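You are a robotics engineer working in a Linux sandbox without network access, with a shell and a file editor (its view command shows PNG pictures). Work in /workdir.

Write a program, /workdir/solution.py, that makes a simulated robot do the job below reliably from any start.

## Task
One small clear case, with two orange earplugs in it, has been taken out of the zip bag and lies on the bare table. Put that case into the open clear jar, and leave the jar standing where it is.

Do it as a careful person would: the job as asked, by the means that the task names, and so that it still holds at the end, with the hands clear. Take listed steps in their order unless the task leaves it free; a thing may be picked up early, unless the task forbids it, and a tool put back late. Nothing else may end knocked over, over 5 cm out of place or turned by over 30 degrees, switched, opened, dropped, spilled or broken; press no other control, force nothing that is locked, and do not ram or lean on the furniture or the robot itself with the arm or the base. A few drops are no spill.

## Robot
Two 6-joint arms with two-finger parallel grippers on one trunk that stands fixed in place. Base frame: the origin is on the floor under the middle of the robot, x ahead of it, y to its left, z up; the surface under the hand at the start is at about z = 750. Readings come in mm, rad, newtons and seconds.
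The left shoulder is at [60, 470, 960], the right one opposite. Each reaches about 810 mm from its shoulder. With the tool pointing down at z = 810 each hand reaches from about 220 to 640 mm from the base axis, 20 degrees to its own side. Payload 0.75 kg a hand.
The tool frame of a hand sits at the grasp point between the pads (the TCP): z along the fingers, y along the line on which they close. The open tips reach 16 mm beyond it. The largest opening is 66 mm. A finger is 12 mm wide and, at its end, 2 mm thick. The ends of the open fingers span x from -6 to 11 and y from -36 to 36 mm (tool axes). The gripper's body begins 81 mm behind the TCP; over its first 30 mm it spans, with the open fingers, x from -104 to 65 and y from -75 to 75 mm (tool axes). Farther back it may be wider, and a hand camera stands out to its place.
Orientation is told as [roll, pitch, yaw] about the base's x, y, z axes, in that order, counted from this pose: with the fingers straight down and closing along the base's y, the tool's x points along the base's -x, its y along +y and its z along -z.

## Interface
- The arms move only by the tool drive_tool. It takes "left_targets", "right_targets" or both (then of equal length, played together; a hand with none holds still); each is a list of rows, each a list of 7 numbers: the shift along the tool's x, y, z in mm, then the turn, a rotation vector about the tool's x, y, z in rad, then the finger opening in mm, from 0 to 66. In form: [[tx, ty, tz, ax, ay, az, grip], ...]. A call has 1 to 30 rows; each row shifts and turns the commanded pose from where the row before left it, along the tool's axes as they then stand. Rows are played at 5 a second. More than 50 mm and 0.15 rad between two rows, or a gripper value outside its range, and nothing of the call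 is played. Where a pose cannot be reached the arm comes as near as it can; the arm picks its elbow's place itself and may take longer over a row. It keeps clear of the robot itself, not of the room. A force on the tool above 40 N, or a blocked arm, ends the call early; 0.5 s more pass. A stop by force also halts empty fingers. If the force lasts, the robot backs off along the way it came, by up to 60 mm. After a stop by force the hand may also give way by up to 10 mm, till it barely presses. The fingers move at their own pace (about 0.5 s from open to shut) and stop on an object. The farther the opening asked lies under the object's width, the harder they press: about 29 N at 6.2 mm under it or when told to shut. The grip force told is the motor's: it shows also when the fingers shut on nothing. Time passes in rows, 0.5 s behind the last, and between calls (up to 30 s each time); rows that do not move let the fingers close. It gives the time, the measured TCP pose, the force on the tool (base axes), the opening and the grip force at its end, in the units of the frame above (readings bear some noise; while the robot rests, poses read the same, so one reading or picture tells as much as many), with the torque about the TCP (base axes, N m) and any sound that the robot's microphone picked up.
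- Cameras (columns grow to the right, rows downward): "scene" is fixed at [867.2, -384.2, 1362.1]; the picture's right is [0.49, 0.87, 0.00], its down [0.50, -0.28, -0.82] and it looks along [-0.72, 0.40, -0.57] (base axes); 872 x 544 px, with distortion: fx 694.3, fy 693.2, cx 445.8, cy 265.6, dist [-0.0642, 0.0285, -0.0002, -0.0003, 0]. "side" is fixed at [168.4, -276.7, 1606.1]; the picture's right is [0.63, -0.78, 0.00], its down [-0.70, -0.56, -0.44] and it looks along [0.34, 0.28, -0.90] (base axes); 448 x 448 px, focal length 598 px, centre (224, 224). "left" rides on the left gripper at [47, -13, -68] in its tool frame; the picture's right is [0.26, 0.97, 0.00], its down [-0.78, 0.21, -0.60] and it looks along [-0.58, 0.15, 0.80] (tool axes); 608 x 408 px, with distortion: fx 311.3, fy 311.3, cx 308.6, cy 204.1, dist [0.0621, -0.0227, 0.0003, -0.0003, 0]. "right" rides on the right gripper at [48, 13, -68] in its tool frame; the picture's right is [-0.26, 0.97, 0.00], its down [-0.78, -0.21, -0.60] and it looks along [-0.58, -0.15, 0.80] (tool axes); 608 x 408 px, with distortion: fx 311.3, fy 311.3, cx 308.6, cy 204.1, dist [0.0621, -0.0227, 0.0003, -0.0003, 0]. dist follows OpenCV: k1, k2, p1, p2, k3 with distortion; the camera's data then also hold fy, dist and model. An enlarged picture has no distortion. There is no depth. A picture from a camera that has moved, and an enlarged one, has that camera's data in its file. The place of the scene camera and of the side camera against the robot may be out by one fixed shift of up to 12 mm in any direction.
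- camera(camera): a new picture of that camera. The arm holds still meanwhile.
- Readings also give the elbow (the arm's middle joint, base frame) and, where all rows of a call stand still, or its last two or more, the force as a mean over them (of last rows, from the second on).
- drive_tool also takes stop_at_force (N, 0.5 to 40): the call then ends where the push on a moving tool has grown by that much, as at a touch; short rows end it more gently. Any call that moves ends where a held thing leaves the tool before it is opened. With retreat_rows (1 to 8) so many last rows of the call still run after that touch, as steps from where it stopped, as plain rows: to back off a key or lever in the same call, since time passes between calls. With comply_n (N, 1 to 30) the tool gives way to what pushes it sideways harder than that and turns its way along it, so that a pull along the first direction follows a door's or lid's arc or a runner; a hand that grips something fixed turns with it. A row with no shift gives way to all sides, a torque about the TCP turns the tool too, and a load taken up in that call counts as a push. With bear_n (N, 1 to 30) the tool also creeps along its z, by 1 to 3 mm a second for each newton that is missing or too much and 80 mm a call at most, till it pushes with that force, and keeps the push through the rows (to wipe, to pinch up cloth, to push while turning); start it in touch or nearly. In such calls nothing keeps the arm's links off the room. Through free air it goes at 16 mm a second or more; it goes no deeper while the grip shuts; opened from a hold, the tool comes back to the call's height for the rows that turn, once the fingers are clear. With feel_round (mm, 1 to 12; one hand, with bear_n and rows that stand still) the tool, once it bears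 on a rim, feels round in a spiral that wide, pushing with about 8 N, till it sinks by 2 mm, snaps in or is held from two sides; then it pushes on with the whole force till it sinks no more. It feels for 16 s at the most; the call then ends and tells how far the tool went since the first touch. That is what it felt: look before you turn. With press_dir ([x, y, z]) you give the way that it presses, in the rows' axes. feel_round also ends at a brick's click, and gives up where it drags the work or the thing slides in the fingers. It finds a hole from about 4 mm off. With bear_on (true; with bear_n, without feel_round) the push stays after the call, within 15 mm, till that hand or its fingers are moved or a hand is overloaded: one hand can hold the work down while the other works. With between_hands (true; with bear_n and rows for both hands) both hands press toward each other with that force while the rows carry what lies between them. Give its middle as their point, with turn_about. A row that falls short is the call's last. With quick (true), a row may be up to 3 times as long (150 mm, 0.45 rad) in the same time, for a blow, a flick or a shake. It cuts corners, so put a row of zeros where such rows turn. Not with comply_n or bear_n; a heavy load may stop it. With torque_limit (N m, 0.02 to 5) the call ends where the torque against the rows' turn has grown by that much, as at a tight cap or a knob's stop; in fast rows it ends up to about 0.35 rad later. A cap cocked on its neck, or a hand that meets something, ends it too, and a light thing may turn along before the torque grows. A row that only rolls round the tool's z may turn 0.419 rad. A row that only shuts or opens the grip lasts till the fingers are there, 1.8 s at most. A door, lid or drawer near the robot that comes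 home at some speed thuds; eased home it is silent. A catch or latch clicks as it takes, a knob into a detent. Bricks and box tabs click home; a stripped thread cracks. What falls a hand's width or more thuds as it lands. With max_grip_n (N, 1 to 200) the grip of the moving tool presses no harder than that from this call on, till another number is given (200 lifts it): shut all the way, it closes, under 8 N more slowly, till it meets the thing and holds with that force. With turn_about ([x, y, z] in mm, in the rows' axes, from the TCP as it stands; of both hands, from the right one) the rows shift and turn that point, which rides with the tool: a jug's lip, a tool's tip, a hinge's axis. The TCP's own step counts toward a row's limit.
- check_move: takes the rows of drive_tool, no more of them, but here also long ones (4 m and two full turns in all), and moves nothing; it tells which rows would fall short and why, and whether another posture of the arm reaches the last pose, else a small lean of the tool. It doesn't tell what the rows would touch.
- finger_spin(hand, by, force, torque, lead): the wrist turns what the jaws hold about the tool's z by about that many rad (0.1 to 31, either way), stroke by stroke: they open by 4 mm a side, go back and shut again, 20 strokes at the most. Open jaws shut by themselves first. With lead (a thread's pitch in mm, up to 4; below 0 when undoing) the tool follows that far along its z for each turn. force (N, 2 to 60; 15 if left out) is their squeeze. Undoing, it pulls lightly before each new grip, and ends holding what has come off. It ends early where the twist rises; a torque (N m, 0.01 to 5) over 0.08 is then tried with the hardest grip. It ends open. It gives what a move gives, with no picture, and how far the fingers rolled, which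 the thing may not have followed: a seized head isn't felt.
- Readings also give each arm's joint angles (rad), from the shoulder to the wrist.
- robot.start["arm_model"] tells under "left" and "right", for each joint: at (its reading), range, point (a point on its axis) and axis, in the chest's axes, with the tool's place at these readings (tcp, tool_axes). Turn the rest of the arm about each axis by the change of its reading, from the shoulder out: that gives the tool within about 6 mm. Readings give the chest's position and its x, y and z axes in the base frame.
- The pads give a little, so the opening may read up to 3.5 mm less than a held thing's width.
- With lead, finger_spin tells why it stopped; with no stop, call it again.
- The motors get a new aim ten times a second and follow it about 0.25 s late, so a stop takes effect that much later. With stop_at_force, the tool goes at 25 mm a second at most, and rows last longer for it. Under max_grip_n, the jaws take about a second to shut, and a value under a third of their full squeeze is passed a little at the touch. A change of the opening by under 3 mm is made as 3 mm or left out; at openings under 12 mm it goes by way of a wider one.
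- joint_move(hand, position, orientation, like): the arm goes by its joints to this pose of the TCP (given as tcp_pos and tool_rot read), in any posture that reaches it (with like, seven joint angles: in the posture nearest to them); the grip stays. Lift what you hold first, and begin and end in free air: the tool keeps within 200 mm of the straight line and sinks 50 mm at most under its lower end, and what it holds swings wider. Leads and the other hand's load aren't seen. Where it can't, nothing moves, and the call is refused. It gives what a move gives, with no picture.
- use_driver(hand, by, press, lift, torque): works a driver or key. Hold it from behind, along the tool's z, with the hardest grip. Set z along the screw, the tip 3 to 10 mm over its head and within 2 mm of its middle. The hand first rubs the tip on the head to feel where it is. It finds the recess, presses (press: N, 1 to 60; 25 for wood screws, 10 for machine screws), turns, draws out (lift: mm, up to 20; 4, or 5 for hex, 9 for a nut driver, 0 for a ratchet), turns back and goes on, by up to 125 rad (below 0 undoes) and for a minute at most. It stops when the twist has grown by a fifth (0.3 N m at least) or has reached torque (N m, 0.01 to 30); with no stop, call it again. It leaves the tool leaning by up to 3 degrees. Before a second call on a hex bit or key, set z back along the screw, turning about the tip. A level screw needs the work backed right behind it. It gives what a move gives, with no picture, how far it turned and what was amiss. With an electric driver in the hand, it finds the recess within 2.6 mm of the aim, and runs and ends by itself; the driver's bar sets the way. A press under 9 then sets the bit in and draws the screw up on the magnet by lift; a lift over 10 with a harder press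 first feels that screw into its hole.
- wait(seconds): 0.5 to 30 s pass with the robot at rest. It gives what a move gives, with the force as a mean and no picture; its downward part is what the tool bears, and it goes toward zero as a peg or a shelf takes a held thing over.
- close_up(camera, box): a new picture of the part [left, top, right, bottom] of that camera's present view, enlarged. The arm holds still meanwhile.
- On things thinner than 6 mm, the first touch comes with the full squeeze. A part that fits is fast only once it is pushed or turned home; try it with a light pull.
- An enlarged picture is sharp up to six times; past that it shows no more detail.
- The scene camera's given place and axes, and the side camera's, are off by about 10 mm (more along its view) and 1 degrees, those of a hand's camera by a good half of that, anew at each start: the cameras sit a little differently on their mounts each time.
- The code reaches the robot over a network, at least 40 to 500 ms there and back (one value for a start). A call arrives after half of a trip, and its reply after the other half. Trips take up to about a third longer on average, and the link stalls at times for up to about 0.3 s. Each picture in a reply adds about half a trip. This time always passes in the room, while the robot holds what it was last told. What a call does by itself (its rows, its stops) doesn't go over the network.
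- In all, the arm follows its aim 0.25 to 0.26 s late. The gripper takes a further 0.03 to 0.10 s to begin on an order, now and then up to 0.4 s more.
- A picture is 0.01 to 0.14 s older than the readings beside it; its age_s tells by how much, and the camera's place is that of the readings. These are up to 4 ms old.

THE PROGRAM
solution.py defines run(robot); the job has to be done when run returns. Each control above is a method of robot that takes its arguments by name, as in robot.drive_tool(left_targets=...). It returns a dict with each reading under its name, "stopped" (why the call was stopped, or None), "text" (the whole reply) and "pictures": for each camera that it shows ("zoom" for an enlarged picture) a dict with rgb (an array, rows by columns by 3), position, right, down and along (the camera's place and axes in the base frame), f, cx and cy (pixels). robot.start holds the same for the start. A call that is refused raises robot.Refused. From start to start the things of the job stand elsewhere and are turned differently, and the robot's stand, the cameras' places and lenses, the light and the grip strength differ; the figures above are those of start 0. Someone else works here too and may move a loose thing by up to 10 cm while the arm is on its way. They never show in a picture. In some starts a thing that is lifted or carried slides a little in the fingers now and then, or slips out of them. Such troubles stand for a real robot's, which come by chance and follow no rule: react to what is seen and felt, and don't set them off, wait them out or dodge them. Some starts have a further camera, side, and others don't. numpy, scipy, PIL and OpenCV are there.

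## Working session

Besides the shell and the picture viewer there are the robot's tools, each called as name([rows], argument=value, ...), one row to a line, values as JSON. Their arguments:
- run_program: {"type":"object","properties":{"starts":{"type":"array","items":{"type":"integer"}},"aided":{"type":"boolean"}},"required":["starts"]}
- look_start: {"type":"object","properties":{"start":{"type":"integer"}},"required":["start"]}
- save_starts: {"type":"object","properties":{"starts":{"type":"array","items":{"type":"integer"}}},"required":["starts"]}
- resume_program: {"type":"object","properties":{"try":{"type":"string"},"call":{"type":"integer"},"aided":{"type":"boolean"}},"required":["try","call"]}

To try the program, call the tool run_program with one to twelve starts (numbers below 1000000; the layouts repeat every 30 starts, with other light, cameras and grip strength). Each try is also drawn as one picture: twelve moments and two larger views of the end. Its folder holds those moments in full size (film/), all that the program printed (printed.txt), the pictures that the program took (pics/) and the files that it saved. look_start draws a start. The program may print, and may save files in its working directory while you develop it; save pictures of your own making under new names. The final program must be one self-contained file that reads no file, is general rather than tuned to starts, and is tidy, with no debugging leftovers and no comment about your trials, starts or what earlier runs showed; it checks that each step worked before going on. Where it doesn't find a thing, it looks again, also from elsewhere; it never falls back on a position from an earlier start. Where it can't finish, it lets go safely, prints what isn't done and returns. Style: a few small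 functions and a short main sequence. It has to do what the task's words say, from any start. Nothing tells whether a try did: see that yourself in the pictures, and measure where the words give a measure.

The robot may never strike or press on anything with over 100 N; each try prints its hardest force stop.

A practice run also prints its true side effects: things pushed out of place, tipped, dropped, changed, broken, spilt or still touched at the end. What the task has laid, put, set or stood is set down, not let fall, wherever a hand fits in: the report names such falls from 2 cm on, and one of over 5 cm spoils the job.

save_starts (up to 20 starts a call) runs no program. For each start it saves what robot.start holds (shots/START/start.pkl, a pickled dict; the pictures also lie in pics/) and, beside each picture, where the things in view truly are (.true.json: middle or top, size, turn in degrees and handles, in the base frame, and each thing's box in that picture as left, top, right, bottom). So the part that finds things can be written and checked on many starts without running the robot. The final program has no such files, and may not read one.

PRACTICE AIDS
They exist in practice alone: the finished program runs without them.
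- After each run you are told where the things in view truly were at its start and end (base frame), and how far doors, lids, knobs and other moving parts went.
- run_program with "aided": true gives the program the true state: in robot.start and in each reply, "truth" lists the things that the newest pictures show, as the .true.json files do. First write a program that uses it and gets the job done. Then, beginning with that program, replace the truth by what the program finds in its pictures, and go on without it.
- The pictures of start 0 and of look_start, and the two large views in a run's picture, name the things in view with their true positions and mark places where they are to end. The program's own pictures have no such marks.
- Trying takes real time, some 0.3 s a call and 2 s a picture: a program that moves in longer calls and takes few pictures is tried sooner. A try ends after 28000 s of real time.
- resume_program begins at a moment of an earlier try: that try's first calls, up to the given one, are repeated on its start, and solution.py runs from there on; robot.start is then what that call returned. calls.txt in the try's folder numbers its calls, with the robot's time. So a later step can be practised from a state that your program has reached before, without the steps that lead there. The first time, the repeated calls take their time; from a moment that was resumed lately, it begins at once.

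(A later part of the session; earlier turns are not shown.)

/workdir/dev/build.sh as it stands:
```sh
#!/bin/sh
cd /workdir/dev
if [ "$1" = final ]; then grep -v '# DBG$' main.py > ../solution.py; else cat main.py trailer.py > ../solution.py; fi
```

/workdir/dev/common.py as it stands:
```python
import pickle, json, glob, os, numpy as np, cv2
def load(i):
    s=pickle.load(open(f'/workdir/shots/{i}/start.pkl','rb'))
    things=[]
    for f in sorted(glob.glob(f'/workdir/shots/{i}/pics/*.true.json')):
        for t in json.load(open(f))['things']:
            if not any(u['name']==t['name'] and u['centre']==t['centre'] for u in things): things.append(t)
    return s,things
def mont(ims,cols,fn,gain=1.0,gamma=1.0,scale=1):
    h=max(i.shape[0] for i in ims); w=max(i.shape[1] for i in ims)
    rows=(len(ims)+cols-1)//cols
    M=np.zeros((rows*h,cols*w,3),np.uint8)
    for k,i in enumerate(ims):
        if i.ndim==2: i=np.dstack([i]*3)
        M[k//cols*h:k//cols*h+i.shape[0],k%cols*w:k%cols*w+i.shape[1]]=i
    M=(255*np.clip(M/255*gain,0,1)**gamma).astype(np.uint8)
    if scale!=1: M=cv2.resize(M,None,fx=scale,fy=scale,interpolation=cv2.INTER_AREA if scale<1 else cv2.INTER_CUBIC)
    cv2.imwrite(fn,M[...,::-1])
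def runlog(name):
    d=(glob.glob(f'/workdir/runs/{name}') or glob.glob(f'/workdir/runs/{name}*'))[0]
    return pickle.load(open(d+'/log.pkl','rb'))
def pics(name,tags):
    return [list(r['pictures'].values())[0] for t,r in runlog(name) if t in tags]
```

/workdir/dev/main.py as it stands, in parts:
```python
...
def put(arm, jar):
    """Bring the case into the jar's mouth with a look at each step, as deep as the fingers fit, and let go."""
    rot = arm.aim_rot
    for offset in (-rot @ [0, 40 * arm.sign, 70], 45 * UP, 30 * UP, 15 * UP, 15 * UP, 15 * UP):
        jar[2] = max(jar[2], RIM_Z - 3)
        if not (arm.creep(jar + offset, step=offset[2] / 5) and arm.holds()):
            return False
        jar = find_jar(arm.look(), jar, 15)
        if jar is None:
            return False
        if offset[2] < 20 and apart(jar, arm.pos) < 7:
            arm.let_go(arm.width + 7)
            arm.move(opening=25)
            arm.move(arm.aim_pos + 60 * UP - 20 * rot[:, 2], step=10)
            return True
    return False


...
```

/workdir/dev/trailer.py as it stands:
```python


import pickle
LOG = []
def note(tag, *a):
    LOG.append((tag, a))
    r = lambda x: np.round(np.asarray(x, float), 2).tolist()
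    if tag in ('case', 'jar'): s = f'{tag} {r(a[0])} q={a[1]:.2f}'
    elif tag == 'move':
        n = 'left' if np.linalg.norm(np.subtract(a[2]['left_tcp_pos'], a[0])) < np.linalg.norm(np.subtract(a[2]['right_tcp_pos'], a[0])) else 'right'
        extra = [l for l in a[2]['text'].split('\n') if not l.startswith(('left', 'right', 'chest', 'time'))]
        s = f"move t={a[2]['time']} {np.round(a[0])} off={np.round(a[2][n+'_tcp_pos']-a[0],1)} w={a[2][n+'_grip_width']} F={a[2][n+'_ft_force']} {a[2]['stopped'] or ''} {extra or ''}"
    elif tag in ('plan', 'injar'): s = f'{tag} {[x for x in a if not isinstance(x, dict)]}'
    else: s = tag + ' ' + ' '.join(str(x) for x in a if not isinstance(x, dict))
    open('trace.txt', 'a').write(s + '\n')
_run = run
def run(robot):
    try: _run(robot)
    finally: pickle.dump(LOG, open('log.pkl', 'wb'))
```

```bash
cd /workdir/dev && cat > summ.py <<'EOF'
import sys
from common import *
for run in sys.argv[1:]:
  for d in sorted(glob.glob(f'/workdir/runs/{run}*')):
    L=runlog(os.path.basename(d));s=os.path.basename(d)[9:]+':';last=None
    for t,a in L:
        if t in('case','jar'):
            hand='hidden' in a[2];s+=f" {t[0].upper() if hand else t[0]}{a[1]*100:.0f}"
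            if hand: s+=f"/{a[0][2]-(758 if t=='case' else 850):.0f}"
        elif t=='plan' and a!=last: s+=f' [q{a[0]} {a[1]} c{a[2]}]';last=a
        elif t=='move':
            r=a[2]
            if r['stopped']: s+=' STOP('+r['stopped'][:70]+')'
            if 'out of reach' in r['text']: s+=' REACH'
            m=a
        elif t=='low': s+=f" low{m[2]['right_tcp_pos'][2]:.0f}+{m[2]['right_tcp_pos'][2]-m[0][2]:.0f}"
        elif t=='held': s+=f" w{m[2]['right_grip_width']}"
        elif t=='injar': s+=f' in{a[0]}'
    print(s)
EOF
python3 summ.py 009; tail -22 ../runs/009_start209/trace.txt | cut -c1-150; python3 show.py all 009_start209
```

```text
202: j55 c83 [q0 0 c-4] C85/3 C85/1 C84/-0 low768+2 w34.6 J62/-3 J61/-3 J57/-2 J57/-2 J57/-3 J71/-3 in34
204: j58 c81 [q1 25 c41] C77/8 [q1 20 c26] C82/6 C87/4 low775+4 w36.1 J62/-3 J59/-3 J51/0 J59/0 J62/-1 J80/-1 in32
206: j54 c79 [q2 20 c6] C80/4 [q2 20 c2] C81/2 C86/1 low770+2 w34.4 J63/-3 J55/-3 J52/-2 J59/-3 J62/-3 J78/-3 in34
209: j65 c87 [q0 -20 c58] C64/5 [q0 -20 c54] C68/5 C62/4 low775+2 w34.4 J63/1 J55/3 J50/-3 J46/-3 J44/-2 J69/2 in30
211: j39 j56 c82 [q2 0 c-3] C83/5 C87/3 C90/2 low771+6 w34.4 J55/0 J66/-3 J59/-3 J55/-1 J50/-2 J53/-4 J80/-3 in31
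215: j59 c79 [q3 20 c19] C78/2 [q3 15 c17] C82/2 C86/1 low770+6 w36.0 J61/-3 J53/-3 J46/0 J45/1 J47/-2 J71/-2 in33
219: j58 c86 [q1 25 c30] C72/14 [q1 30 c46] C79/11 C82/9 low779+4 w36.1 J67/-1 J55/-3 J52/3 J56/4 J59/3 J69/3 in31
222: j45 c78 [q0 20 c25] C83/6 [q0 20 c43] C85/5 C87/4 low774+6 w34.6 J69/-3 J59/-3 J50/-1 J54/-2 J60/-2 J82/-3 in33
held 
move t=33.4 [ 520. -160.  819.] off=[  0.4  -1.8 -15.9] w=34.4 F=[17.6, 12.3, -7.4]  
move t=36.2 [ 520. -160.  941.] off=[ -1.6  -3.8 -22. ] w=34.4 F=[-1.7, -1.9, -10.7]  
move t=42.4 [ 644. -145.  914.] off=[-1.3  1.   1.1] w=34.4 F=[-18.7, -6.8, 0.9]  
jar [606.13, -49.0, 851.47, -0.01, -0.01] q=0.63
move t=46.3 [ 618. -113.  899.] off=[  1.1  -2.6 -15.3] w=34.4 F=[23.0, 9.3, -2.2]  
jar [606.22, -50.53, 852.65, -0.01, 0.02] q=0.55
move t=49.7 [605. -48. 908.] off=[ 0.3 -3.   1.6] w=34.4 F=[-26.6, -16.1, -0.2]  
jar [603.4, -51.13, 846.14, -0.0, -0.02] q=0.50
move t=52.7 [603. -48. 875.] off=[ 3.6 -1.2  7.9] w=34.4 F=[7.1, 4.1, 5.3]  
jar [603.45, -52.55, 846.62, 0.0, -0.03] q=0.46
move t=56.1 [600. -51. 854.] off=[2.8 0.3 7.7] w=34.4 F=[5.5, 3.8, 6.0]  
jar [603.13, -52.58, 847.56, -0.01, -0.02] q=0.44
move t=59.1 [600. -51. 854.] off=[ 2.4 -0.5  6.2] w=41.4 F=[-7.0, -4.3, -0.4]  
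move t=60.3 [600. -51. 854.] off=[ 2.3 -0.3  6.4] w=25.5 F=[-7.4, -3.4, -0.1]  
move t=62.7 [593. -64. 928.] off=[ -0.2   1.6 -23.8] w=25.5 F=[22.1, 14.6, -5.3]  
move t=63.9 [593. -64. 928.] off=[ -0.5   0.8 -24.2] w=58.5 F=[25.1, 16.4, -3.0]  
jar [603.58, -50.57, 852.09, 0.0, 0.0] q=0.69
injar [30, [-0.02, 0.0, 0.27]]
move t=66.3 [593. -64. 949.] off=[ -2.2  -0.5 -29.6] w=58.5 F=[-2.7, -1.2, -8.8]  
move t=73.1 [ 300. -380. 1080.] off=[ 58.1  62.6 -28.2] w=58.5 F=[13.1, 6.3, 4.9]  
move t=75.3 [ 300. -380. 1080.] off=[ 2.7  1.6 -1.2] w=58.5 F=[11.1, 5.7, 7.5]  
```

View /workdir/dev/m.png

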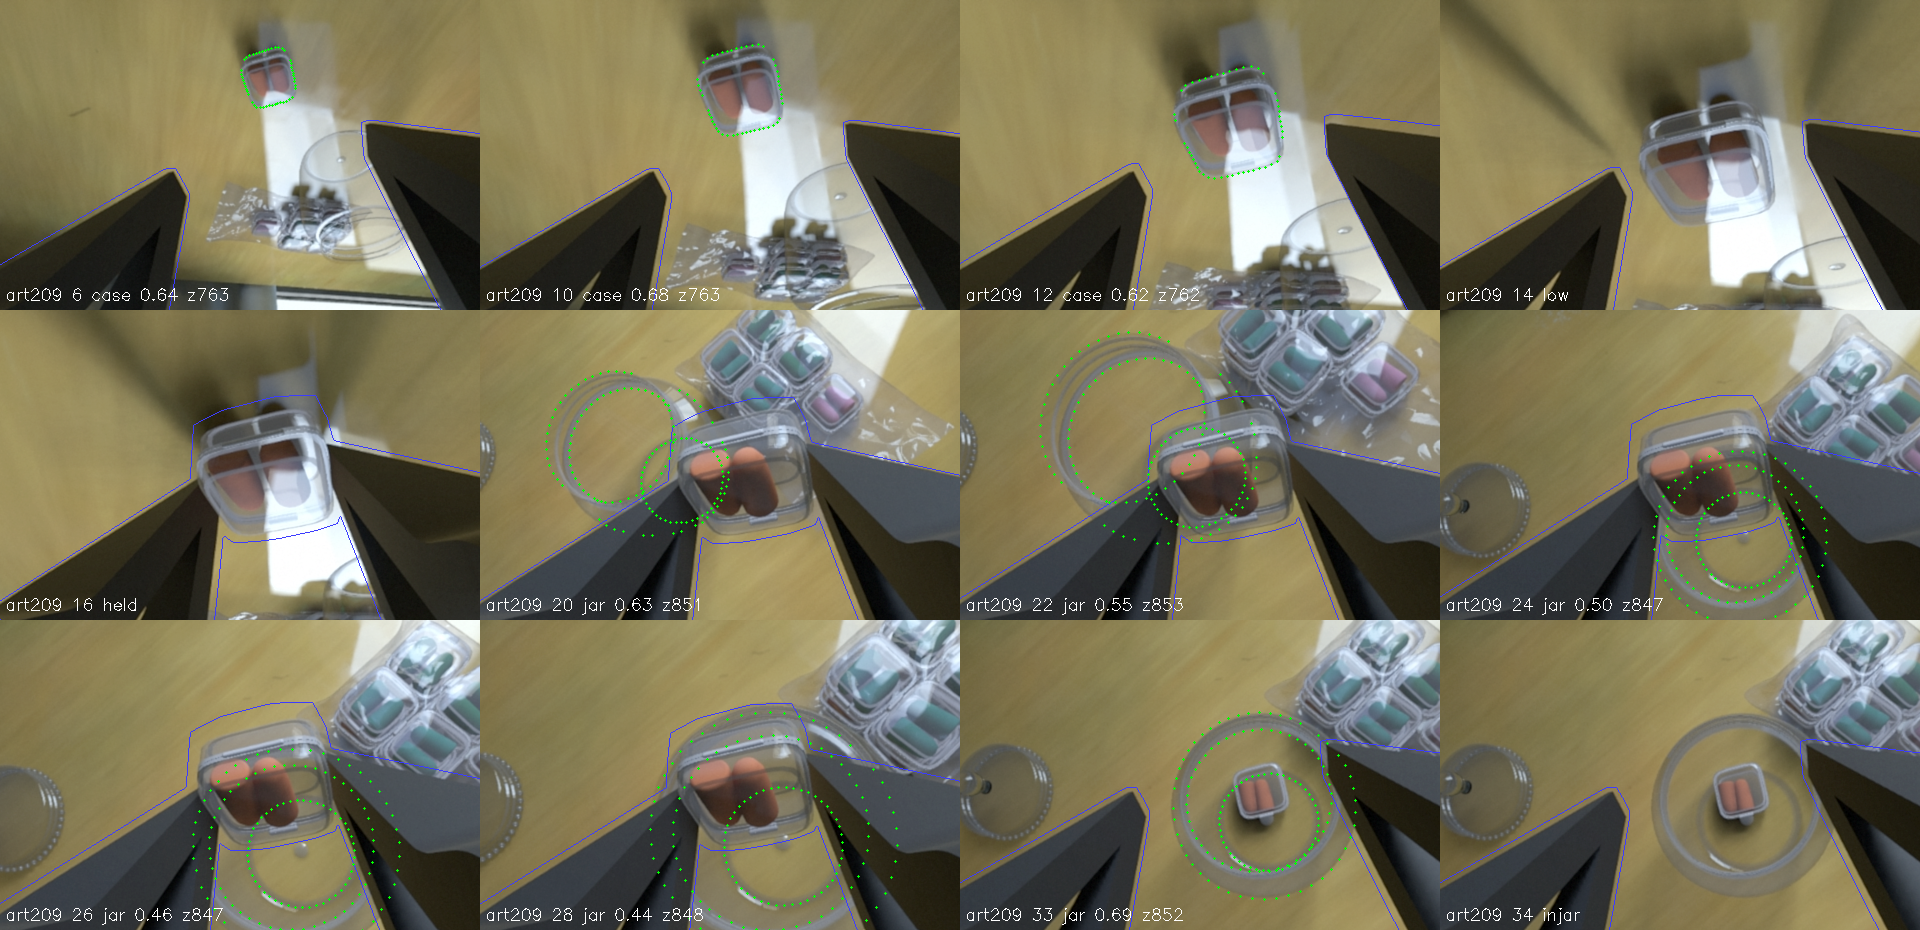

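```bash
cd /workdir/dev && sed -i 's/jar\[2\] = max(jar\[2\], RIM_Z - 3)/jar[2] = max(jar[2], RIM_Z)/' main.py && ./build.sh
```

```text
(no output)
```

run_program(starts=[3002,3033,3064,3096,3127,3158,3190,3221,3253,3284,3316,3347])

```text
start 3002: the program ran to its end; ended at 69 s after 33 calls; force stops 0; side effects: none; picture: runs/010_start3002/film.png
truly, at the start (base frame, mm): earplug case middle [402.0, -210.0, 755.0], turned -133.0 degrees; knobbed jar middle [505.0, -48.0, 800.0], turned -160.0 degrees; jar lid middle [350.0, 110.0, 772.0], turned 180.0 degrees; case lid middle [402.0, -210.0, 765.0], turned to -0.0 degrees (shut 0.0, open 170.0); earplug middle [398.0, -216.0, 757.0], turned -40.0 degrees; earplug middle [406.0, -204.0, 757.0], turned 140.0 degrees; case lid middle [594.0, -13.0, 784.0], turned to -0.0 degrees (shut 0.0, open 170.0); earplug middle [593.0, -6.0, 775.0], turned -177.0 degrees; earplug middle [595.0, -19.0, 775.0], turned 3.0 degrees; case lid middle [596.0, -50.0, 784.0], turned to -0.0 degrees (shut 0.0, open 170.0); earplug case middle [594.0, -13.0, 773.0], turned -90.0 degrees; earplug middle [589.0, -52.0, 775.0], turned -79.0 degrees; case lid middle [594.0, -9.0, 766.0], turned to -0.0 degrees (shut 0.0, open 170.0); earplug middle [586.0, -11.0, 758.0], turned -81.0 degrees; earplug case middle [596.0, -50.0, 773.0], turned -172.0 degrees; earplug middle [602.0, -48.0, 775.0], turned 101.0 degrees
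truly, at the end (base frame, mm): earplug case middle [508.0, -48.0, 757.0], turned -70.0 degrees; knobbed jar middle [505.0, -48.0, 800.0], turned -160.0 degrees; case lid middle [453.0, 342.0, 769.0], turned to -0.0 degrees (shut 0.0, open 170.0); case lid middle [454.0, 422.0, 769.0], turned to -0.0 degrees (shut 0.0, open 170.0); spare case middle [453.0, 342.0, 759.0], turned -96.0 degrees; spare case middle [454.0, 422.0, 759.0], turned -83.0 degrees; sorting tray middle [480.0, 380.0, 761.0], turned -88.0 degrees; case lid middle [505.0, 335.0, 769.0], turned to -0.0 degrees (shut 0.0, open 170.0); case lid middle [507.0, 418.0, 769.0], turned to -0.0 degrees (shut 0.0, open 170.0); spare case middle [505.0, 335.0, 759.0], turned -87.0 degrees; spare case middle [507.0, 418.0, 759.0], turned -92.0 degrees; jar lid middle [350.0, 110.0, 772.0], turned 180.0 degrees
truly, parts that move: case lid turns from 0 (shut) to 170 (open) degrees: -0 at the start, -0 to -0 on the way, -0 at the end; case lid turns from 0 (shut) to 170 (open) degrees: -0 at the start, -0 to -0 on the way, -0 at the end; case lid turns from 0 (shut) to 170 (open) degrees: -0 at the start, -0 to -0 on the way, -0 at the end; case lid turns from 0 (shut) to 170 (open) degrees: -0 at the start, -0 to -0 on the way, -0 at the end; case lid turns from 0 (shut) to 170 (open) degrees: -0 at the start, -0 to -0 on the way, -0 at the end; case lid turns from 0 (shut) to 170 (open) degrees: -0 at the start, -0 to -0 on the way, -0 at the end; case lid turns from 0 (shut) to 170 (open) degrees: -0 at the start, -0 to -0 on the way, -0 at the end; case lid turns from 0 (shut) to 170 (open) degrees: -0 at the start, -0 to -0 on the way, -0 at the end
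The case is in the jar.

start 3033: the program ran to its end; ended at 60 s after 32 calls; force stops 0; side effects: none; picture: runs/010_start3033/film.png
truly, at the start (base frame, mm): earplug case middle [459.0, -280.0, 755.0], turned -18.0 degrees; knobbed jar middle [505.0, -98.0, 800.0], turned -160.0 degrees; jar lid middle [350.0, 60.0, 772.0], turned 180.0 degrees; case lid middle [594.0, -63.0, 784.0], turned to -0.0 degrees (shut 0.0, open 170.0); earplug middle [593.0, -56.0, 775.0], turned -177.0 degrees; earplug middle [595.0, -70.0, 775.0], turned 3.0 degrees; earplug case middle [594.0, -63.0, 773.0], turned -90.0 degrees; case lid middle [596.0, -100.0, 784.0], turned to -0.0 degrees (shut 0.0, open 170.0); earplug middle [589.0, -102.0, 775.0], turned -80.0 degrees; earplug middle [586.0, -61.0, 758.0], turned -81.0 degrees; case lid middle [594.0, -59.0, 766.0], turned to -0.0 degrees (shut 0.0, open 170.0); case lid middle [459.0, -280.0, 765.0], turned to -0.0 degrees (shut 0.0, open 170.0); earplug case middle [596.0, -100.0, 773.0], turned -172.0 degrees; earplug case middle [594.0, -60.0, 756.0], turned -174.0 degrees; earplug middle [602.0, -99.0, 775.0], turned 101.0 degrees; case lid middle [595.0, -96.0, 766.0], turned to -0.0 degrees (shut 0.0, open 170.0)
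truly, at the end (base frame, mm): earplug case middle [502.0, -99.0, 757.0], turned -29.0 degrees; knobbed jar middle [505.0, -98.0, 800.0], turned -160.0 degrees; case lid middle [454.0, 372.0, 769.0], turned to -0.0 degrees (shut 0.0, open 170.0); case lid middle [453.0, 292.0, 769.0], turned to -0.0 degrees (shut 0.0, open 170.0); spare case middle [454.0, 372.0, 759.0], turned -83.0 degrees; spare case middle [453.0, 292.0, 759.0], turned -96.0 degrees; case lid middle [507.0, 368.0, 769.0], turned to -0.0 degrees (shut 0.0, open 170.0); sorting tray middle [480.0, 330.0, 761.0], turned -88.0 degrees; spare case middle [507.0, 368.0, 759.0], turned -92.0 degrees; case lid middle [505.0, 285.0, 769.0], turned to -0.0 degrees (shut 0.0, open 170.0); spare case middle [505.0, 285.0, 759.0], turned -87.0 degrees; spare zip bag middle [477.0, 603.0, 751.0]
truly, parts that move: case lid turns from 0 (shut) to 170 (open) degrees: -0 at the start, -0 to -0 on the way, -0 at the end; case lid turns from 0 (shut) to 170 (open) degrees: -0 at the start, -0 to -0 on the way, -0 at the end; case lid turns from 0 (shut) to 170 (open) degrees: -0 at the start, -0 to -0 on the way, -0 at the end; case lid turns from 0 (shut) to 170 (open) degrees: -0 at the start, -0 to -0 on the way, -0 at the end; case lid turns from 0 (shut) to 170 (open) degrees: -0 at the start, -0 to -0 on the way, -0 at the end; case lid turns from 0 (shut) to 170 (open) degrees: -0 at the start, -0 to -0 on the way, -0 at the end; case lid turns from 0 (shut) to 170 (open) degrees: -0 at the start, -0 to -0 on the way, -0 at the end; case lid turns from 0 (shut) to 170 (open) degrees: -0 at the start, -0 to -0 on the way, -0 at the end
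The case is in the jar.

start 3064: the program ran to its end; ended at 95 s after 50 calls; force stops 0; side effects: none; picture: runs/010_start3064/film.png
truly, at the start (base frame, mm): earplug case middle [450.0, -207.0, 755.0], turned 147.0 degrees; knobbed jar middle [555.0, -48.0, 800.0], turned -160.0 degrees; jar lid middle [400.0, 110.0, 772.0], turned 180.0 degrees; case lid middle [450.0, -207.0, 765.0], turned to -0.0 degrees (shut 0.0, open 170.0); earplug middle [456.0, -210.0, 757.0], turned 60.0 degrees; earplug middle [444.0, -204.0, 757.0], turned -120.0 degrees; case lid middle [644.0, -13.0, 784.0], turned to -0.0 degrees (shut 0.0, open 170.0); earplug middle [643.0, -6.0, 775.0], turned -177.0 degrees; earplug middle [645.0, -19.0, 775.0], turned 3.0 degrees; case lid middle [646.0, -50.0, 784.0], turned to -0.0 degrees (shut 0.0, open 170.0); earplug middle [639.0, -52.0, 775.0], turned -79.0 degrees; earplug case middle [644.0, -13.0, 773.0], turned -90.0 degrees; earplug middle [636.0, -11.0, 758.0], turned -81.0 degrees; case lid middle [644.0, -9.0, 766.0], turned to -0.0 degrees (shut 0.0, open 170.0); earplug case middle [646.0, -50.0, 773.0], turned -172.0 degrees; earplug middle [652.0, -48.0, 775.0], turned 101.0 degrees
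truly, at the end (base frame, mm): earplug case middle [564.0, -41.0, 757.0], turned -156.0 degrees; knobbed jar middle [555.0, -48.0, 800.0], turned -160.0 degrees; case lid middle [503.0, 342.0, 769.0], turned to -0.0 degrees (shut 0.0, open 170.0); case lid middle [504.0, 422.0, 769.0], turned to -0.0 degrees (shut 0.0, open 170.0); spare case middle [503.0, 342.0, 759.0], turned -96.0 degrees; spare case middle [504.0, 422.0, 759.0], turned -83.0 degrees; sorting tray middle [530.0, 380.0, 761.0], turned -88.0 degrees; case lid middle [555.0, 335.0, 769.0], turned to -0.0 degrees (shut 0.0, open 170.0); case lid middle [557.0, 418.0, 769.0], turned to -0.0 degrees (shut 0.0, open 170.0); spare case middle [555.0, 335.0, 759.0], turned -87.0 degrees; spare case middle [557.0, 418.0, 759.0], turned -92.0 degrees; jar lid middle [400.0, 110.0, 772.0], turned 180.0 degrees
truly, parts that move: case lid turns from 0 (shut) to 170 (open) degrees: -0 at the start, -0 to -0 on the way, -0 at the end; case lid turns from 0 (shut) to 170 (open) degrees: -0 at the start, -0 to -0 on the way, -0 at the end; case lid turns from 0 (shut) to 170 (open) degrees: -0 at the start, -0 to -0 on the way, -0 at the end; case lid turns from 0 (shut) to 170 (open) degrees: -0 at the start, -0 to -0 on the way, -0 at the end; case lid turns from 0 (shut) to 170 (open) degrees: -0 at the start, -0 to -0 on the way, -0 at the end; case lid turns from 0 (shut) to 170 (open) degrees: -0 at the start, -0 to -0 on the way, -0 at the end; case lid turns from 0 (shut) to 170 (open) degrees: -0 at the start, -0 to -0 on the way, -0 at the end; case lid turns from 0 (shut) to 170 (open) degrees: -0 at the start, -0 to -0 on the way, -0 at the end
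The case is in the jar.

start 3096: the program ran to its end; ended at 61 s after 34 calls; force stops 0; side effects: none; picture: runs/010_start3096/film.png
truly, at the start (base frame, mm): earplug case middle [385.0, -249.0, 755.0], turned 34.0 degrees; knobbed jar middle [505.0, -48.0, 800.0], turned -160.0 degrees; jar lid middle [350.0, 110.0, 772.0], turned 180.0 degrees; case lid middle [385.0, -249.0, 765.0], turned to -0.0 degrees (shut 0.0, open 170.0); earplug middle [380.0, -253.0, 757.0], turned -53.0 degrees; earplug middle [390.0, -245.0, 757.0], turned 127.0 degrees; case lid middle [594.0, -13.0, 784.0], turned to -0.0 degrees (shut 0.0, open 170.0); case lid middle [596.0, -50.0, 784.0], turned to -0.0 degrees (shut 0.0, open 170.0); earplug middle [589.0, -52.0, 775.0], turned -79.0 degrees; earplug middle [595.0, -19.0, 775.0], turned 3.0 degrees; earplug middle [593.0, -6.0, 775.0], turned -177.0 degrees; earplug case middle [594.0, -13.0, 773.0], turned -90.0 degrees; earplug middle [586.0, -11.0, 758.0], turned -81.0 degrees; case lid middle [594.0, -9.0, 766.0], turned to -0.0 degrees (shut 0.0, open 170.0); earplug case middle [596.0, -50.0, 773.0], turned -172.0 degrees; earplug middle [602.0, -48.0, 775.0], turned 101.0 degrees
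truly, at the end (base frame, mm): earplug case middle [507.0, -47.0, 757.0], turned 109.0 degrees; knobbed jar middle [505.0, -48.0, 800.0], turned -160.0 degrees; sorting tray middle [480.0, 380.0, 761.0], turned -88.0 degrees; case lid middle [507.0, 418.0, 769.0], turned to -0.0 degrees (shut 0.0, open 170.0); spare case middle [507.0, 418.0, 759.0], turned -92.0 degrees; jar lid middle [350.0, 110.0, 772.0], turned 180.0 degrees
truly, parts that move: case lid turns from 0 (shut) to 170 (open) degrees: -0 at the start, -0 to -0 on the way, -0 at the end; case lid turns from 0 (shut) to 170 (open) degrees: -0 at the start, -0 to -0 on the way, -0 at the end; case lid turns from 0 (shut) to 170 (open) degrees: -0 at the start, -0 to -0 on the way, -0 at the end; case lid turns from 0 (shut) to 170 (open) degrees: -0 at the start, -0 to -0 on the way, -0 at the end; case lid turns from 0 (shut) to 170 (open) degrees: -0 at the start, -0 to -0 on the way, -0 at the end; case lid turns from 0 (shut) to 170 (open) degrees: -0 at the start, -0 to -0 on the way, -0 at the end; case lid turns from 0 (shut) to 170 (open) degrees: -0 at the start, -0 to -0 on the way, -0 at the end; case lid turns from 0 (shut) to 170 (open) degrees: -0 at the start, -0 to -0 on the way, -0 at the end
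The case is in the jar.

start 3127: the program ran to its end; ended at 75 s after 34 calls; force stops 0; side effects: none; picture: runs/010_start3127/film.png
truly, at the start (base frame, mm): earplug case middle [426.0, -251.0, 755.0], turned 68.0 degrees; knobbed jar middle [505.0, -48.0, 800.0], turned -160.0 degrees; jar lid middle [350.0, 110.0, 772.0], turned 180.0 degrees; case lid middle [426.0, -251.0, 765.0], turned to -0.0 degrees (shut 0.0, open 170.0); earplug middle [424.0, -258.0, 757.0], turned -18.0 degrees; earplug middle [428.0, -244.0, 757.0], turned 161.0 degrees; case lid middle [594.0, -13.0, 784.0], turned to -0.0 degrees (shut 0.0, open 170.0); earplug middle [593.0, -6.0, 775.0], turned -177.0 degrees; earplug middle [595.0, -19.0, 775.0], turned 3.0 degrees; case lid middle [596.0, -50.0, 784.0], turned to -0.0 degrees (shut 0.0, open 170.0); earplug middle [589.0, -52.0, 775.0], turned -79.0 degrees; earplug case middle [594.0, -13.0, 773.0], turned -90.0 degrees; earplug middle [586.0, -11.0, 758.0], turned -81.0 degrees; case lid middle [594.0, -9.0, 766.0], turned to -0.0 degrees (shut 0.0, open 170.0); earplug case middle [596.0, -50.0, 773.0], turned -172.0 degrees; earplug middle [602.0, -48.0, 775.0], turned 101.0 degrees
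truly, at the end (base frame, mm): earplug case middle [509.0, -44.0, 757.0], turned 118.0 degrees; knobbed jar middle [505.0, -48.0, 800.0], turned -160.0 degrees; sorting tray middle [480.0, 380.0, 761.0], turned -88.0 degrees; case lid middle [505.0, 335.0, 769.0], turned to -0.0 degrees (shut 0.0, open 170.0); spare case middle [505.0, 335.0, 759.0], turned -87.0 degrees; jar lid middle [350.0, 110.0, 772.0], turned 180.0 degrees
truly, parts that move: case lid turns from 0 (shut) to 170 (open) degrees: -0 at the start, -0 to -0 on the way, -0 at the end; case lid turns from 0 (shut) to 170 (open) degrees: -0 at the start, -0 to -0 on the way, -0 at the end; case lid turns from 0 (shut) to 170 (open) degrees: -0 at the start, -0 to -0 on the way, -0 at the end; case lid turns from 0 (shut) to 170 (open) degrees: -0 at the start, -0 to -0 on the way, -0 at the end; case lid turns from 0 (shut) to 170 (open) degrees: -0 at the start, -0 to -0 on the way, -0 at the end; case lid turns from 0 (shut) to 170 (open) degrees: -0 at the start, -0 to -0 on the way, -0 at the end; case lid turns from 0 (shut) to 170 (open) degrees: -0 at the start, -0 to -0 on the way, -0 at the end; case lid turns from 0 (shut) to 170 (open) degrees: -0 at the start, -0 to -0 on the way, -0 at the end
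The case is in the jar.

start 3158: the program ran to its end; ended at 55 s after 32 calls; force stops 0; side effects: none; picture: runs/010_start3158/film.png
truly, at the start (base frame, mm): earplug case middle [456.0, -276.0, 755.0], turned 167.0 degrees; knobbed jar middle [505.0, -98.0, 800.0], turned -160.0 degrees; jar lid middle [350.0, 60.0, 772.0], turned 180.0 degrees; case lid middle [456.0, -276.0, 765.0], turned to -0.0 degrees (shut 0.0, open 170.0); earplug middle [449.0, -275.0, 757.0], turned -101.0 degrees; earplug middle [463.0, -277.0, 757.0], turned 80.0 degrees; case lid middle [594.0, -63.0, 784.0], turned to -0.0 degrees (shut 0.0, open 170.0); earplug middle [593.0, -56.0, 775.0], turned -177.0 degrees; earplug middle [595.0, -69.0, 775.0], turned 3.0 degrees; case lid middle [453.0, 292.0, 769.0], turned to -0.0 degrees (shut 0.0, open 170.0); earplug case middle [594.0, -63.0, 773.0], turned -90.0 degrees; case lid middle [596.0, -100.0, 784.0], turned to -0.0 degrees (shut 0.0, open 170.0); earplug middle [589.0, -102.0, 775.0], turned -79.0 degrees; case lid middle [594.0, -59.0, 766.0], turned to -0.0 degrees (shut 0.0, open 170.0); earplug middle [586.0, -61.0, 758.0], turned -81.0 degrees; spare case middle [453.0, 292.0, 759.0], turned -96.0 degrees
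truly, at the end (base frame, mm): earplug case middle [505.0, -96.0, 757.0], turned 152.0 degrees; knobbed jar middle [505.0, -98.0, 800.0], turned -160.0 degrees; case lid middle [453.0, 292.0, 769.0], turned to -0.0 degrees (shut 0.0, open 170.0); spare case middle [453.0, 292.0, 759.0], turned -96.0 degrees; sorting tray middle [480.0, 330.0, 761.0], turned -88.0 degrees; spare zip bag middle [477.0, 603.0, 751.0]
truly, parts that move: case lid turns from 0 (shut) to 170 (open) degrees: -0 at the start, -0 to -0 on the way, -0 at the end; case lid turns from 0 (shut) to 170 (open) degrees: -0 at the start, -0 to -0 on the way, -0 at the end; case lid turns from 0 (shut) to 170 (open) degrees: -0 at the start, -0 to -0 on the way, -0 at the end; case lid turns from 0 (shut) to 170 (open) degrees: -0 at the start, -0 to -0 on the way, -0 at the end; case lid turns from 0 (shut) to 170 (open) degrees: -0 at the start, -0 to -0 on the way, -0 at the end; case lid turns from 0 (shut) to 170 (open) degrees: -0 at the start, -0 to -0 on the way, -0 at the end; case lid turns from 0 (shut) to 170 (open) degrees: -0 at the start, -0 to -0 on the way, -0 at the end; case lid turns from 0 (shut) to 170 (open) degrees: -0 at the start, -0 to -0 on the way, -0 at the end
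The case is in the jar.

start 3190: the program ran to its end; ended at 78 s after 36 calls; force stops 0; side effects: none; picture: runs/010_start3190/film.png
truly, at the start (base frame, mm): earplug case middle [483.0, -236.0, 755.0], turned -81.0 degrees; knobbed jar middle [505.0, -98.0, 800.0], turned -160.0 degrees; jar lid middle [350.0, 60.0, 772.0], turned 180.0 degrees; case lid middle [483.0, -236.0, 765.0], turned to -0.0 degrees (shut 0.0, open 170.0); earplug middle [485.0, -243.0, 757.0], turned 12.0 degrees; earplug middle [481.0, -229.0, 757.0], turned -168.0 degrees; case lid middle [594.0, -63.0, 784.0], turned to -0.0 degrees (shut 0.0, open 170.0); earplug middle [593.0, -56.0, 775.0], turned -177.0 degrees; earplug middle [595.0, -69.0, 775.0], turned 3.0 degrees; earplug case middle [594.0, -63.0, 773.0], turned -90.0 degrees; case lid middle [596.0, -100.0, 784.0], turned to -0.0 degrees (shut 0.0, open 170.0); earplug middle [589.0, -102.0, 775.0], turned -79.0 degrees; earplug middle [586.0, -61.0, 758.0], turned -81.0 degrees; case lid middle [594.0, -59.0, 766.0], turned to -0.0 degrees (shut 0.0, open 170.0); earplug case middle [596.0, -100.0, 773.0], turned -172.0 degrees; earplug case middle [594.0, -59.0, 756.0], turned -174.0 degrees
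truly, at the end (base frame, mm): earplug case middle [504.0, -101.0, 757.0], turned -118.0 degrees; knobbed jar middle [505.0, -98.0, 800.0], turned -160.0 degrees; case lid middle [454.0, 372.0, 769.0], turned to -0.0 degrees (shut 0.0, open 170.0); spare case middle [454.0, 372.0, 759.0], turned -83.0 degrees; sorting tray middle [480.0, 330.0, 761.0], turned -88.0 degrees; spare zip bag middle [477.0, 603.0, 751.0]
truly, parts that move: case lid turns from 0 (shut) to 170 (open) degrees: -0 at the start, -0 to -0 on the way, -0 at the end; case lid turns from 0 (shut) to 170 (open) degrees: -0 at the start, -0 to -0 on the way, -0 at the end; case lid turns from 0 (shut) to 170 (open) degrees: -0 at the start, -0 to -0 on the way, -0 at the end; case lid turns from 0 (shut) to 170 (open) degrees: -0 at the start, -0 to -0 on the way, -0 at the end; case lid turns from 0 (shut) to 170 (open) degrees: -0 at the start, -0 to -0 on the way, -0 at the end; case lid turns from 0 (shut) to 170 (open) degrees: -0 at the start, -0 to -0 on the way, -0 at the end; case lid turns from 0 (shut) to 170 (open) degrees: -0 at the start, -0 to -0 on the way, -0 at the end; case lid turns from 0 (shut) to 170 (open) degrees: -0 at the start, -0 to -0 on the way, -0 at the end
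The case is in the jar.

start 3221: the program ran to its end; ended at 64 s after 34 calls; force stops 0; side effects: none; picture: runs/010_start3221/film.png
truly, at the start (base frame, mm): earplug case middle [374.0, -79.0, 755.0], turned 108.0 degrees; knobbed jar middle [505.0, -48.0, 800.0], turned -160.0 degrees; jar lid middle [350.0, 110.0, 772.0], turned 180.0 degrees; case lid middle [374.0, -79.0, 765.0], turned to -0.0 degrees (shut 0.0, open 170.0); earplug middle [371.0, -73.0, 757.0], turned -159.0 degrees; earplug middle [377.0, -85.0, 757.0], turned 22.0 degrees; case lid middle [453.0, 342.0, 769.0], turned to -0.0 degrees (shut 0.0, open 170.0); spare case middle [453.0, 342.0, 759.0], turned -96.0 degrees; case lid middle [594.0, -13.0, 784.0], turned to -0.0 degrees (shut 0.0, open 170.0)
truly, at the end (base frame, mm): earplug case middle [509.0, -46.0, 757.0], turned 116.0 degrees; knobbed jar middle [505.0, -48.0, 800.0], turned -160.0 degrees; case lid middle [453.0, 342.0, 769.0], turned to -0.0 degrees (shut 0.0, open 170.0); case lid middle [454.0, 422.0, 769.0], turned to -0.0 degrees (shut 0.0, open 170.0); spare case middle [453.0, 342.0, 759.0], turned -96.0 degrees; spare case middle [454.0, 422.0, 759.0], turned -83.0 degrees; sorting tray middle [480.0, 380.0, 761.0], turned -88.0 degrees; case lid middle [505.0, 335.0, 769.0], turned to -0.0 degrees (shut 0.0, open 170.0); case lid middle [507.0, 418.0, 769.0], turned to -0.0 degrees (shut 0.0, open 170.0); spare case middle [505.0, 335.0, 759.0], turned -87.0 degrees; spare case middle [507.0, 418.0, 759.0], turned -92.0 degrees; jar lid middle [350.0, 110.0, 772.0], turned 180.0 degrees
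truly, parts that move: case lid turns from 0 (shut) to 170 (open) degrees: -0 at the start, -0 to -0 on the way, -0 at the end; case lid turns from 0 (shut) to 170 (open) degrees: -0 at the start, -0 to -0 on the way, -0 at the end; case lid turns from 0 (shut) to 170 (open) degrees: -0 at the start, -0 to -0 on the way, -0 at the end; case lid turns from 0 (shut) to 170 (open) degrees: -0 at the start, -0 to -0 on the way, -0 at the end; case lid turns from 0 (shut) to 170 (open) degrees: -0 at the start, -0 to -0 on the way, -0 at the end; case lid turns from 0 (shut) to 170 (open) degrees: -0 at the start, -0 to -0 on the way, -0 at the end; case lid turns from 0 (shut) to 170 (open) degrees: -0 at the start, -0 to -0 on the way, -0 at the end; case lid turns from 0 (shut) to 170 (open) degrees: -0 at the start, -0 to -0 on the way, -0 at the end
The case is in the jar.

start 3253: the program ran to its end; ended at 63 s after 32 calls; force stops 0; side effects: none; picture: runs/010_start3253/film.png
truly, at the start (base frame, mm): earplug case middle [389.0, -194.0, 755.0], turned 19.0 degrees; knobbed jar middle [505.0, -98.0, 800.0], turned -160.0 degrees; jar lid middle [350.0, 60.0, 772.0], turned 180.0 degrees; case lid middle [389.0, -194.0, 765.0], turned to -0.0 degrees (shut 0.0, open 170.0); earplug middle [395.0, -191.0, 757.0], turned 112.0 degrees; earplug middle [383.0, -197.0, 757.0], turned -68.0 degrees; case lid middle [594.0, -63.0, 784.0], turned to -0.0 degrees (shut 0.0, open 170.0); earplug middle [593.0, -56.0, 775.0], turned -177.0 degrees; earplug middle [595.0, -69.0, 775.0], turned 3.0 degrees; earplug case middle [594.0, -63.0, 773.0], turned -90.0 degrees; case lid middle [594.0, -59.0, 766.0], turned to -0.0 degrees (shut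 0.0, open 170.0); earplug middle [586.0, -61.0, 758.0], turned -81.0 degrees; case lid middle [596.0, -100.0, 784.0], turned to -0.0 degrees (shut 0.0, open 170.0); earplug middle [589.0, -102.0, 775.0], turned -79.0 degrees; case lid middle [453.0, 292.0, 769.0], turned to -0.0 degrees (shut 0.0, open 170.0); earplug case middle [594.0, -59.0, 756.0], turned -174.0 degrees
truly, at the end (base frame, mm): earplug case middle [503.0, -97.0, 757.0], turned -29.0 degrees; knobbed jar middle [505.0, -98.0, 800.0], turned -160.0 degrees; case lid middle [454.0, 372.0, 769.0], turned to -0.0 degrees (shut 0.0, open 170.0); case lid middle [453.0, 292.0, 769.0], turned to -0.0 degrees (shut 0.0, open 170.0); spare case middle [454.0, 372.0, 759.0], turned -83.0 degrees; spare case middle [453.0, 292.0, 759.0], turned -96.0 degrees; case lid middle [507.0, 368.0, 769.0], turned to -0.0 degrees (shut 0.0, open 170.0); sorting tray middle [480.0, 330.0, 761.0], turned -88.0 degrees; spare case middle [507.0, 368.0, 759.0], turned -92.0 degrees; case lid middle [505.0, 285.0, 769.0], turned to -0.0 degrees (shut 0.0, open 170.0); spare case middle [505.0, 285.0, 759.0], turned -87.0 degrees; spare zip bag middle [477.0, 603.0, 751.0]
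truly, parts that move: case lid turns from 0 (shut) to 170 (open) degrees: -0 at the start, -0 to -0 on the way, -0 at the end; case lid turns from 0 (shut) to 170 (open) degrees: -0 at the start, -0 to -0 on the way, -0 at the end; case lid turns from 0 (shut) to 170 (open) degrees: -0 at the start, -0 to -0 on the way, -0 at the end; case lid turns from 0 (shut) to 170 (open) degrees: -0 at the start, -0 to -0 on the way, -0 at the end; case lid turns from 0 (shut) to 170 (open) degrees: -0 at the start, -0 to -0 on the way, -0 at the end; case lid turns from 0 (shut) to 170 (open) degrees: -0 at the start, -0 to -0 on the way, -0 at the end; case lid turns from 0 (shut) to 170 (open) degrees: -0 at the start, -0 to -0 on the way, -0 at the end; case lid turns from 0 (shut) to 170 (open) degrees: -0 at the start, -0 to -0 on the way, -0 at the end
The case is in the jar.

start 3284: the program ran to its end; ended at 60 s after 33 calls; force stops 0; side effects: none; picture: runs/010_start3284/film.png
truly, at the start (base frame, mm): earplug case middle [379.0, -105.0, 755.0], turned -12.0 degrees; knobbed jar middle [505.0, -48.0, 800.0], turned -160.0 degrees; jar lid middle [350.0, 110.0, 772.0], turned 180.0 degrees; case lid middle [379.0, -105.0, 765.0], turned to -0.0 degrees (shut 0.0, open 170.0); earplug middle [386.0, -106.0, 757.0], turned 81.0 degrees; earplug middle [372.0, -105.0, 757.0], turned -99.0 degrees; case lid middle [594.0, -13.0, 784.0], turned to -0.0 degrees (shut 0.0, open 170.0); case lid middle [453.0, 342.0, 769.0], turned to -0.0 degrees (shut 0.0, open 170.0); earplug middle [593.0, -6.0, 775.0], turned -177.0 degrees; earplug middle [595.0, -20.0, 775.0], turned 3.0 degrees; earplug case middle [594.0, -13.0, 773.0], turned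 -90.0 degrees; spare case middle [453.0, 342.0, 759.0], turned -96.0 degrees; case lid middle [594.0, -9.0, 766.0], turned to -0.0 degrees (shut 0.0, open 170.0); earplug middle [586.0, -11.0, 758.0], turned -81.0 degrees; case lid middle [596.0, -50.0, 784.0], turned to -0.0 degrees (shut 0.0, open 170.0); earplug middle [589.0, -52.0, 775.0], turned -80.0 degrees
truly, at the end (base frame, mm): earplug case middle [514.0, -36.0, 757.0], turned -41.0 degrees; knobbed jar middle [505.0, -48.0, 800.0], turned -160.0 degrees; case lid middle [453.0, 342.0, 769.0], turned to -0.0 degrees (shut 0.0, open 170.0); case lid middle [454.0, 422.0, 769.0], turned to -0.0 degrees (shut 0.0, open 170.0); spare case middle [453.0, 342.0, 759.0], turned -96.0 degrees; spare case middle [454.0, 422.0, 759.0], turned -83.0 degrees; sorting tray middle [480.0, 380.0, 761.0], turned -88.0 degrees; spare case middle [505.0, 335.0, 759.0], turned -87.0 degrees; jar lid middle [350.0, 110.0, 772.0], turned 180.0 degrees
truly, parts that move: case lid turns from 0 (shut) to 170 (open) degrees: -0 at the start, -0 to -0 on the way, -0 at the end; case lid turns from 0 (shut) to 170 (open) degrees: -0 at the start, -0 to -0 on the way, -0 at the end; case lid turns from 0 (shut) to 170 (open) degrees: -0 at the start, -0 to -0 on the way, -0 at the end; case lid turns from 0 (shut) to 170 (open) degrees: -0 at the start, -0 to -0 on the way, -0 at the end; case lid turns from 0 (shut) to 170 (open) degrees: -0 at the start, -0 to -0 on the way, -0 at the end; case lid turns from 0 (shut) to 170 (open) degrees: -0 at the start, -0 to -0 on the way, -0 at the end; case lid turns from 0 (shut) to 170 (open) degrees: -0 at the start, -0 to -0 on the way, -0 at the end; case lid turns from 0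 (shut) to 170 (open) degrees: -0 at the start, -0 to -0 on the way, -0 at the end
The case is in the jar.

start 3316: the program ran to its end; ended at 69 s after 33 calls; force stops 0; side effects: none; picture: runs/010_start3316/film.png
truly, at the start (base frame, mm): earplug case middle [393.0, -125.0, 755.0], turned -38.0 degrees; knobbed jar middle [505.0, -148.0, 800.0], turned -160.0 degrees; jar lid middle [350.0, 10.0, 772.0], turned 180.0 degrees; case lid middle [393.0, -125.0, 765.0], turned to -0.0 degrees (shut 0.0, open 170.0); earplug middle [387.0, -122.0, 757.0], turned -125.0 degrees; earplug middle [399.0, -129.0, 757.0], turned 55.0 degrees; case lid middle [453.0, 242.0, 769.0], turned to -0.0 degrees (shut 0.0, open 170.0); spare case middle [453.0, 242.0, 759.0], turned -96.0 degrees; case lid middle [505.0, 235.0, 769.0], turned to -0.0 degrees (shut 0.0, open 170.0); spare case middle [505.0, 235.0, 759.0], turned -87.0 degrees; sorting tray middle [480.0, 280.0, 761.0], turned -88.0 degrees; case lid middle [454.0, 322.0, 769.0], turned to -0.0 degrees (shut 0.0, open 170.0); spare case middle [454.0, 322.0, 759.0], turned -83.0 degrees
truly, at the end (base frame, mm): earplug case middle [500.0, -146.0, 757.0], turned 15.0 degrees; knobbed jar middle [505.0, -148.0, 800.0], turned -160.0 degrees; case lid middle [454.0, 322.0, 769.0], turned to -0.0 degrees (shut 0.0, open 170.0); spare case middle [454.0, 322.0, 759.0], turned -83.0 degrees; case lid middle [453.0, 242.0, 769.0], turned to -0.0 degrees (shut 0.0, open 170.0); case lid middle [507.0, 318.0, 769.0], turned to -0.0 degrees (shut 0.0, open 170.0); spare case middle [453.0, 242.0, 759.0], turned -96.0 degrees; sorting tray middle [480.0, 280.0, 761.0], turned -88.0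 degrees; spare case middle [507.0, 318.0, 759.0], turned -92.0 degrees; case lid middle [505.0, 235.0, 769.0], turned to -0.0 degrees (shut 0.0, open 170.0); spare case middle [505.0, 235.0, 759.0], turned -87.0 degrees; spare zip bag middle [477.0, 553.0, 751.0]; earplug middle [491.0, -152.0, 759.0], turned -76.0 degrees; case lid middle [500.0, -147.0, 767.0], turned to -0.0 degrees (shut 0.0, open 170.0); earplug middle [501.0, -147.0, 759.0], turned 104.0 degrees
truly, parts that move: case lid turns from 0 (shut) to 170 (open) degrees: -0 at the start, -0 to -0 on the way, -0 at the end; case lid turns from 0 (shut) to 170 (open) degrees: -0 at the start, -0 to -0 on the way, -0 at the end; case lid turns from 0 (shut) to 170 (open) degrees: -0 at the start, -0 to -0 on the way, -0 at the end; case lid turns from 0 (shut) to 170 (open) degrees: -0 at the start, -0 to -0 on the way, -0 at the end; case lid turns from 0 (shut) to 170 (open) degrees: -0 at the start, -0 to -0 on the way, -0 at the end; case lid turns from 0 (shut) to 170 (open) degrees: -0 at the start, -0 to -0 on the way, -0 at the end; case lid turns from 0 (shut) to 170 (open) degrees: -0 at the start, -0 to -0 on the way, -0 at the end; case lid turns from 0 (shut) to 170 (open) degrees: -0 at the start, -0 to -0 on the way, -0 at the end
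The case is in the jar.

start 3347: the program ran to its end; ended at 62 s after 33 calls; force stops 0; side effects: none; picture: runs/010_start3347/film.png
truly, at the start (base frame, mm): earplug case middle [404.0, -195.0, 755.0], turned 60.0 degrees; knobbed jar middle [505.0, -98.0, 800.0], turned -160.0 degrees; jar lid middle [350.0, 60.0, 772.0], turned 180.0 degrees; case lid middle [404.0, -195.0, 765.0], turned to -0.0 degrees (shut 0.0, open 170.0); earplug middle [407.0, -189.0, 757.0], turned 153.0 degrees; earplug middle [401.0, -201.0, 757.0], turned -27.0 degrees; case lid middle [453.0, 292.0, 769.0], turned to -0.0 degrees (shut 0.0, open 170.0); case lid middle [594.0, -63.0, 784.0], turned to -0.0 degrees (shut 0.0, open 170.0); earplug middle [593.0, -56.0, 775.0], turned -177.0 degrees; spare case middle [453.0, 292.0, 759.0], turned -96.0 degrees; earplug middle [595.0, -69.0, 775.0], turned 3.0 degrees; earplug case middle [594.0, -63.0, 773.0], turned -90.0 degrees; case lid middle [594.0, -59.0, 766.0], turned to -0.0 degrees (shut 0.0, open 170.0); earplug middle [586.0, -61.0, 758.0], turned -81.0 degrees; case lid middle [596.0, -100.0, 784.0], turned to -0.0 degrees (shut 0.0, open 170.0); earplug middle [589.0, -102.0, 775.0], turned -79.0 degrees
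truly, at the end (base frame, mm): earplug case middle [510.0, -103.0, 757.0], turned 104.0 degrees; knobbed jar middle [505.0, -98.0, 800.0], turned -160.0 degrees; case lid middle [454.0, 372.0, 769.0], turned to -0.0 degrees (shut 0.0, open 170.0); case lid middle [453.0, 292.0, 769.0], turned to -0.0 degrees (shut 0.0, open 170.0); spare case middle [454.0, 372.0, 759.0], turned -83.0 degrees; spare case middle [453.0, 292.0, 759.0], turned -96.0 degrees; sorting tray middle [480.0, 330.0, 761.0], turned -88.0 degrees; case lid middle [505.0, 285.0, 769.0], turned to -0.0 degrees (shut 0.0, open 170.0); spare case middle [505.0, 285.0, 759.0], turned -87.0 degrees; spare zip bag middle [477.0, 603.0, 751.0]
truly, parts that move: case lid turns from 0 (shut) to 170 (open) degrees: -0 at the start, -0 to -0 on the way, -0 at the end; case lid turns from 0 (shut) to 170 (open) degrees: -0 at the start, -0 to -0 on the way, -0 at the end; case lid turns from 0 (shut) to 170 (open) degrees: -0 at the start, -0 to -0 on the way, -0 at the end; case lid turns from 0 (shut) to 170 (open) degrees: -0 at the start, -0 to -0 on the way, -0 at the end; case lid turns from 0 (shut) to 170 (open) degrees: -0 at the start, -0 to -0 on the way, -0 at the end; case lid turns from 0 (shut) to 170 (open) degrees: -0 at the start, -0 to -0 on the way, -0 at the end; case lid turns from 0 (shut) to 170 (open) degrees: -0 at the start, -0 to -0 on the way, -0 at the end; case lid turns from 0 (shut) to 170 (open) degrees: -0 at the start, -0 to -0 on the way, -0 at the end
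The case is in the jar.
```

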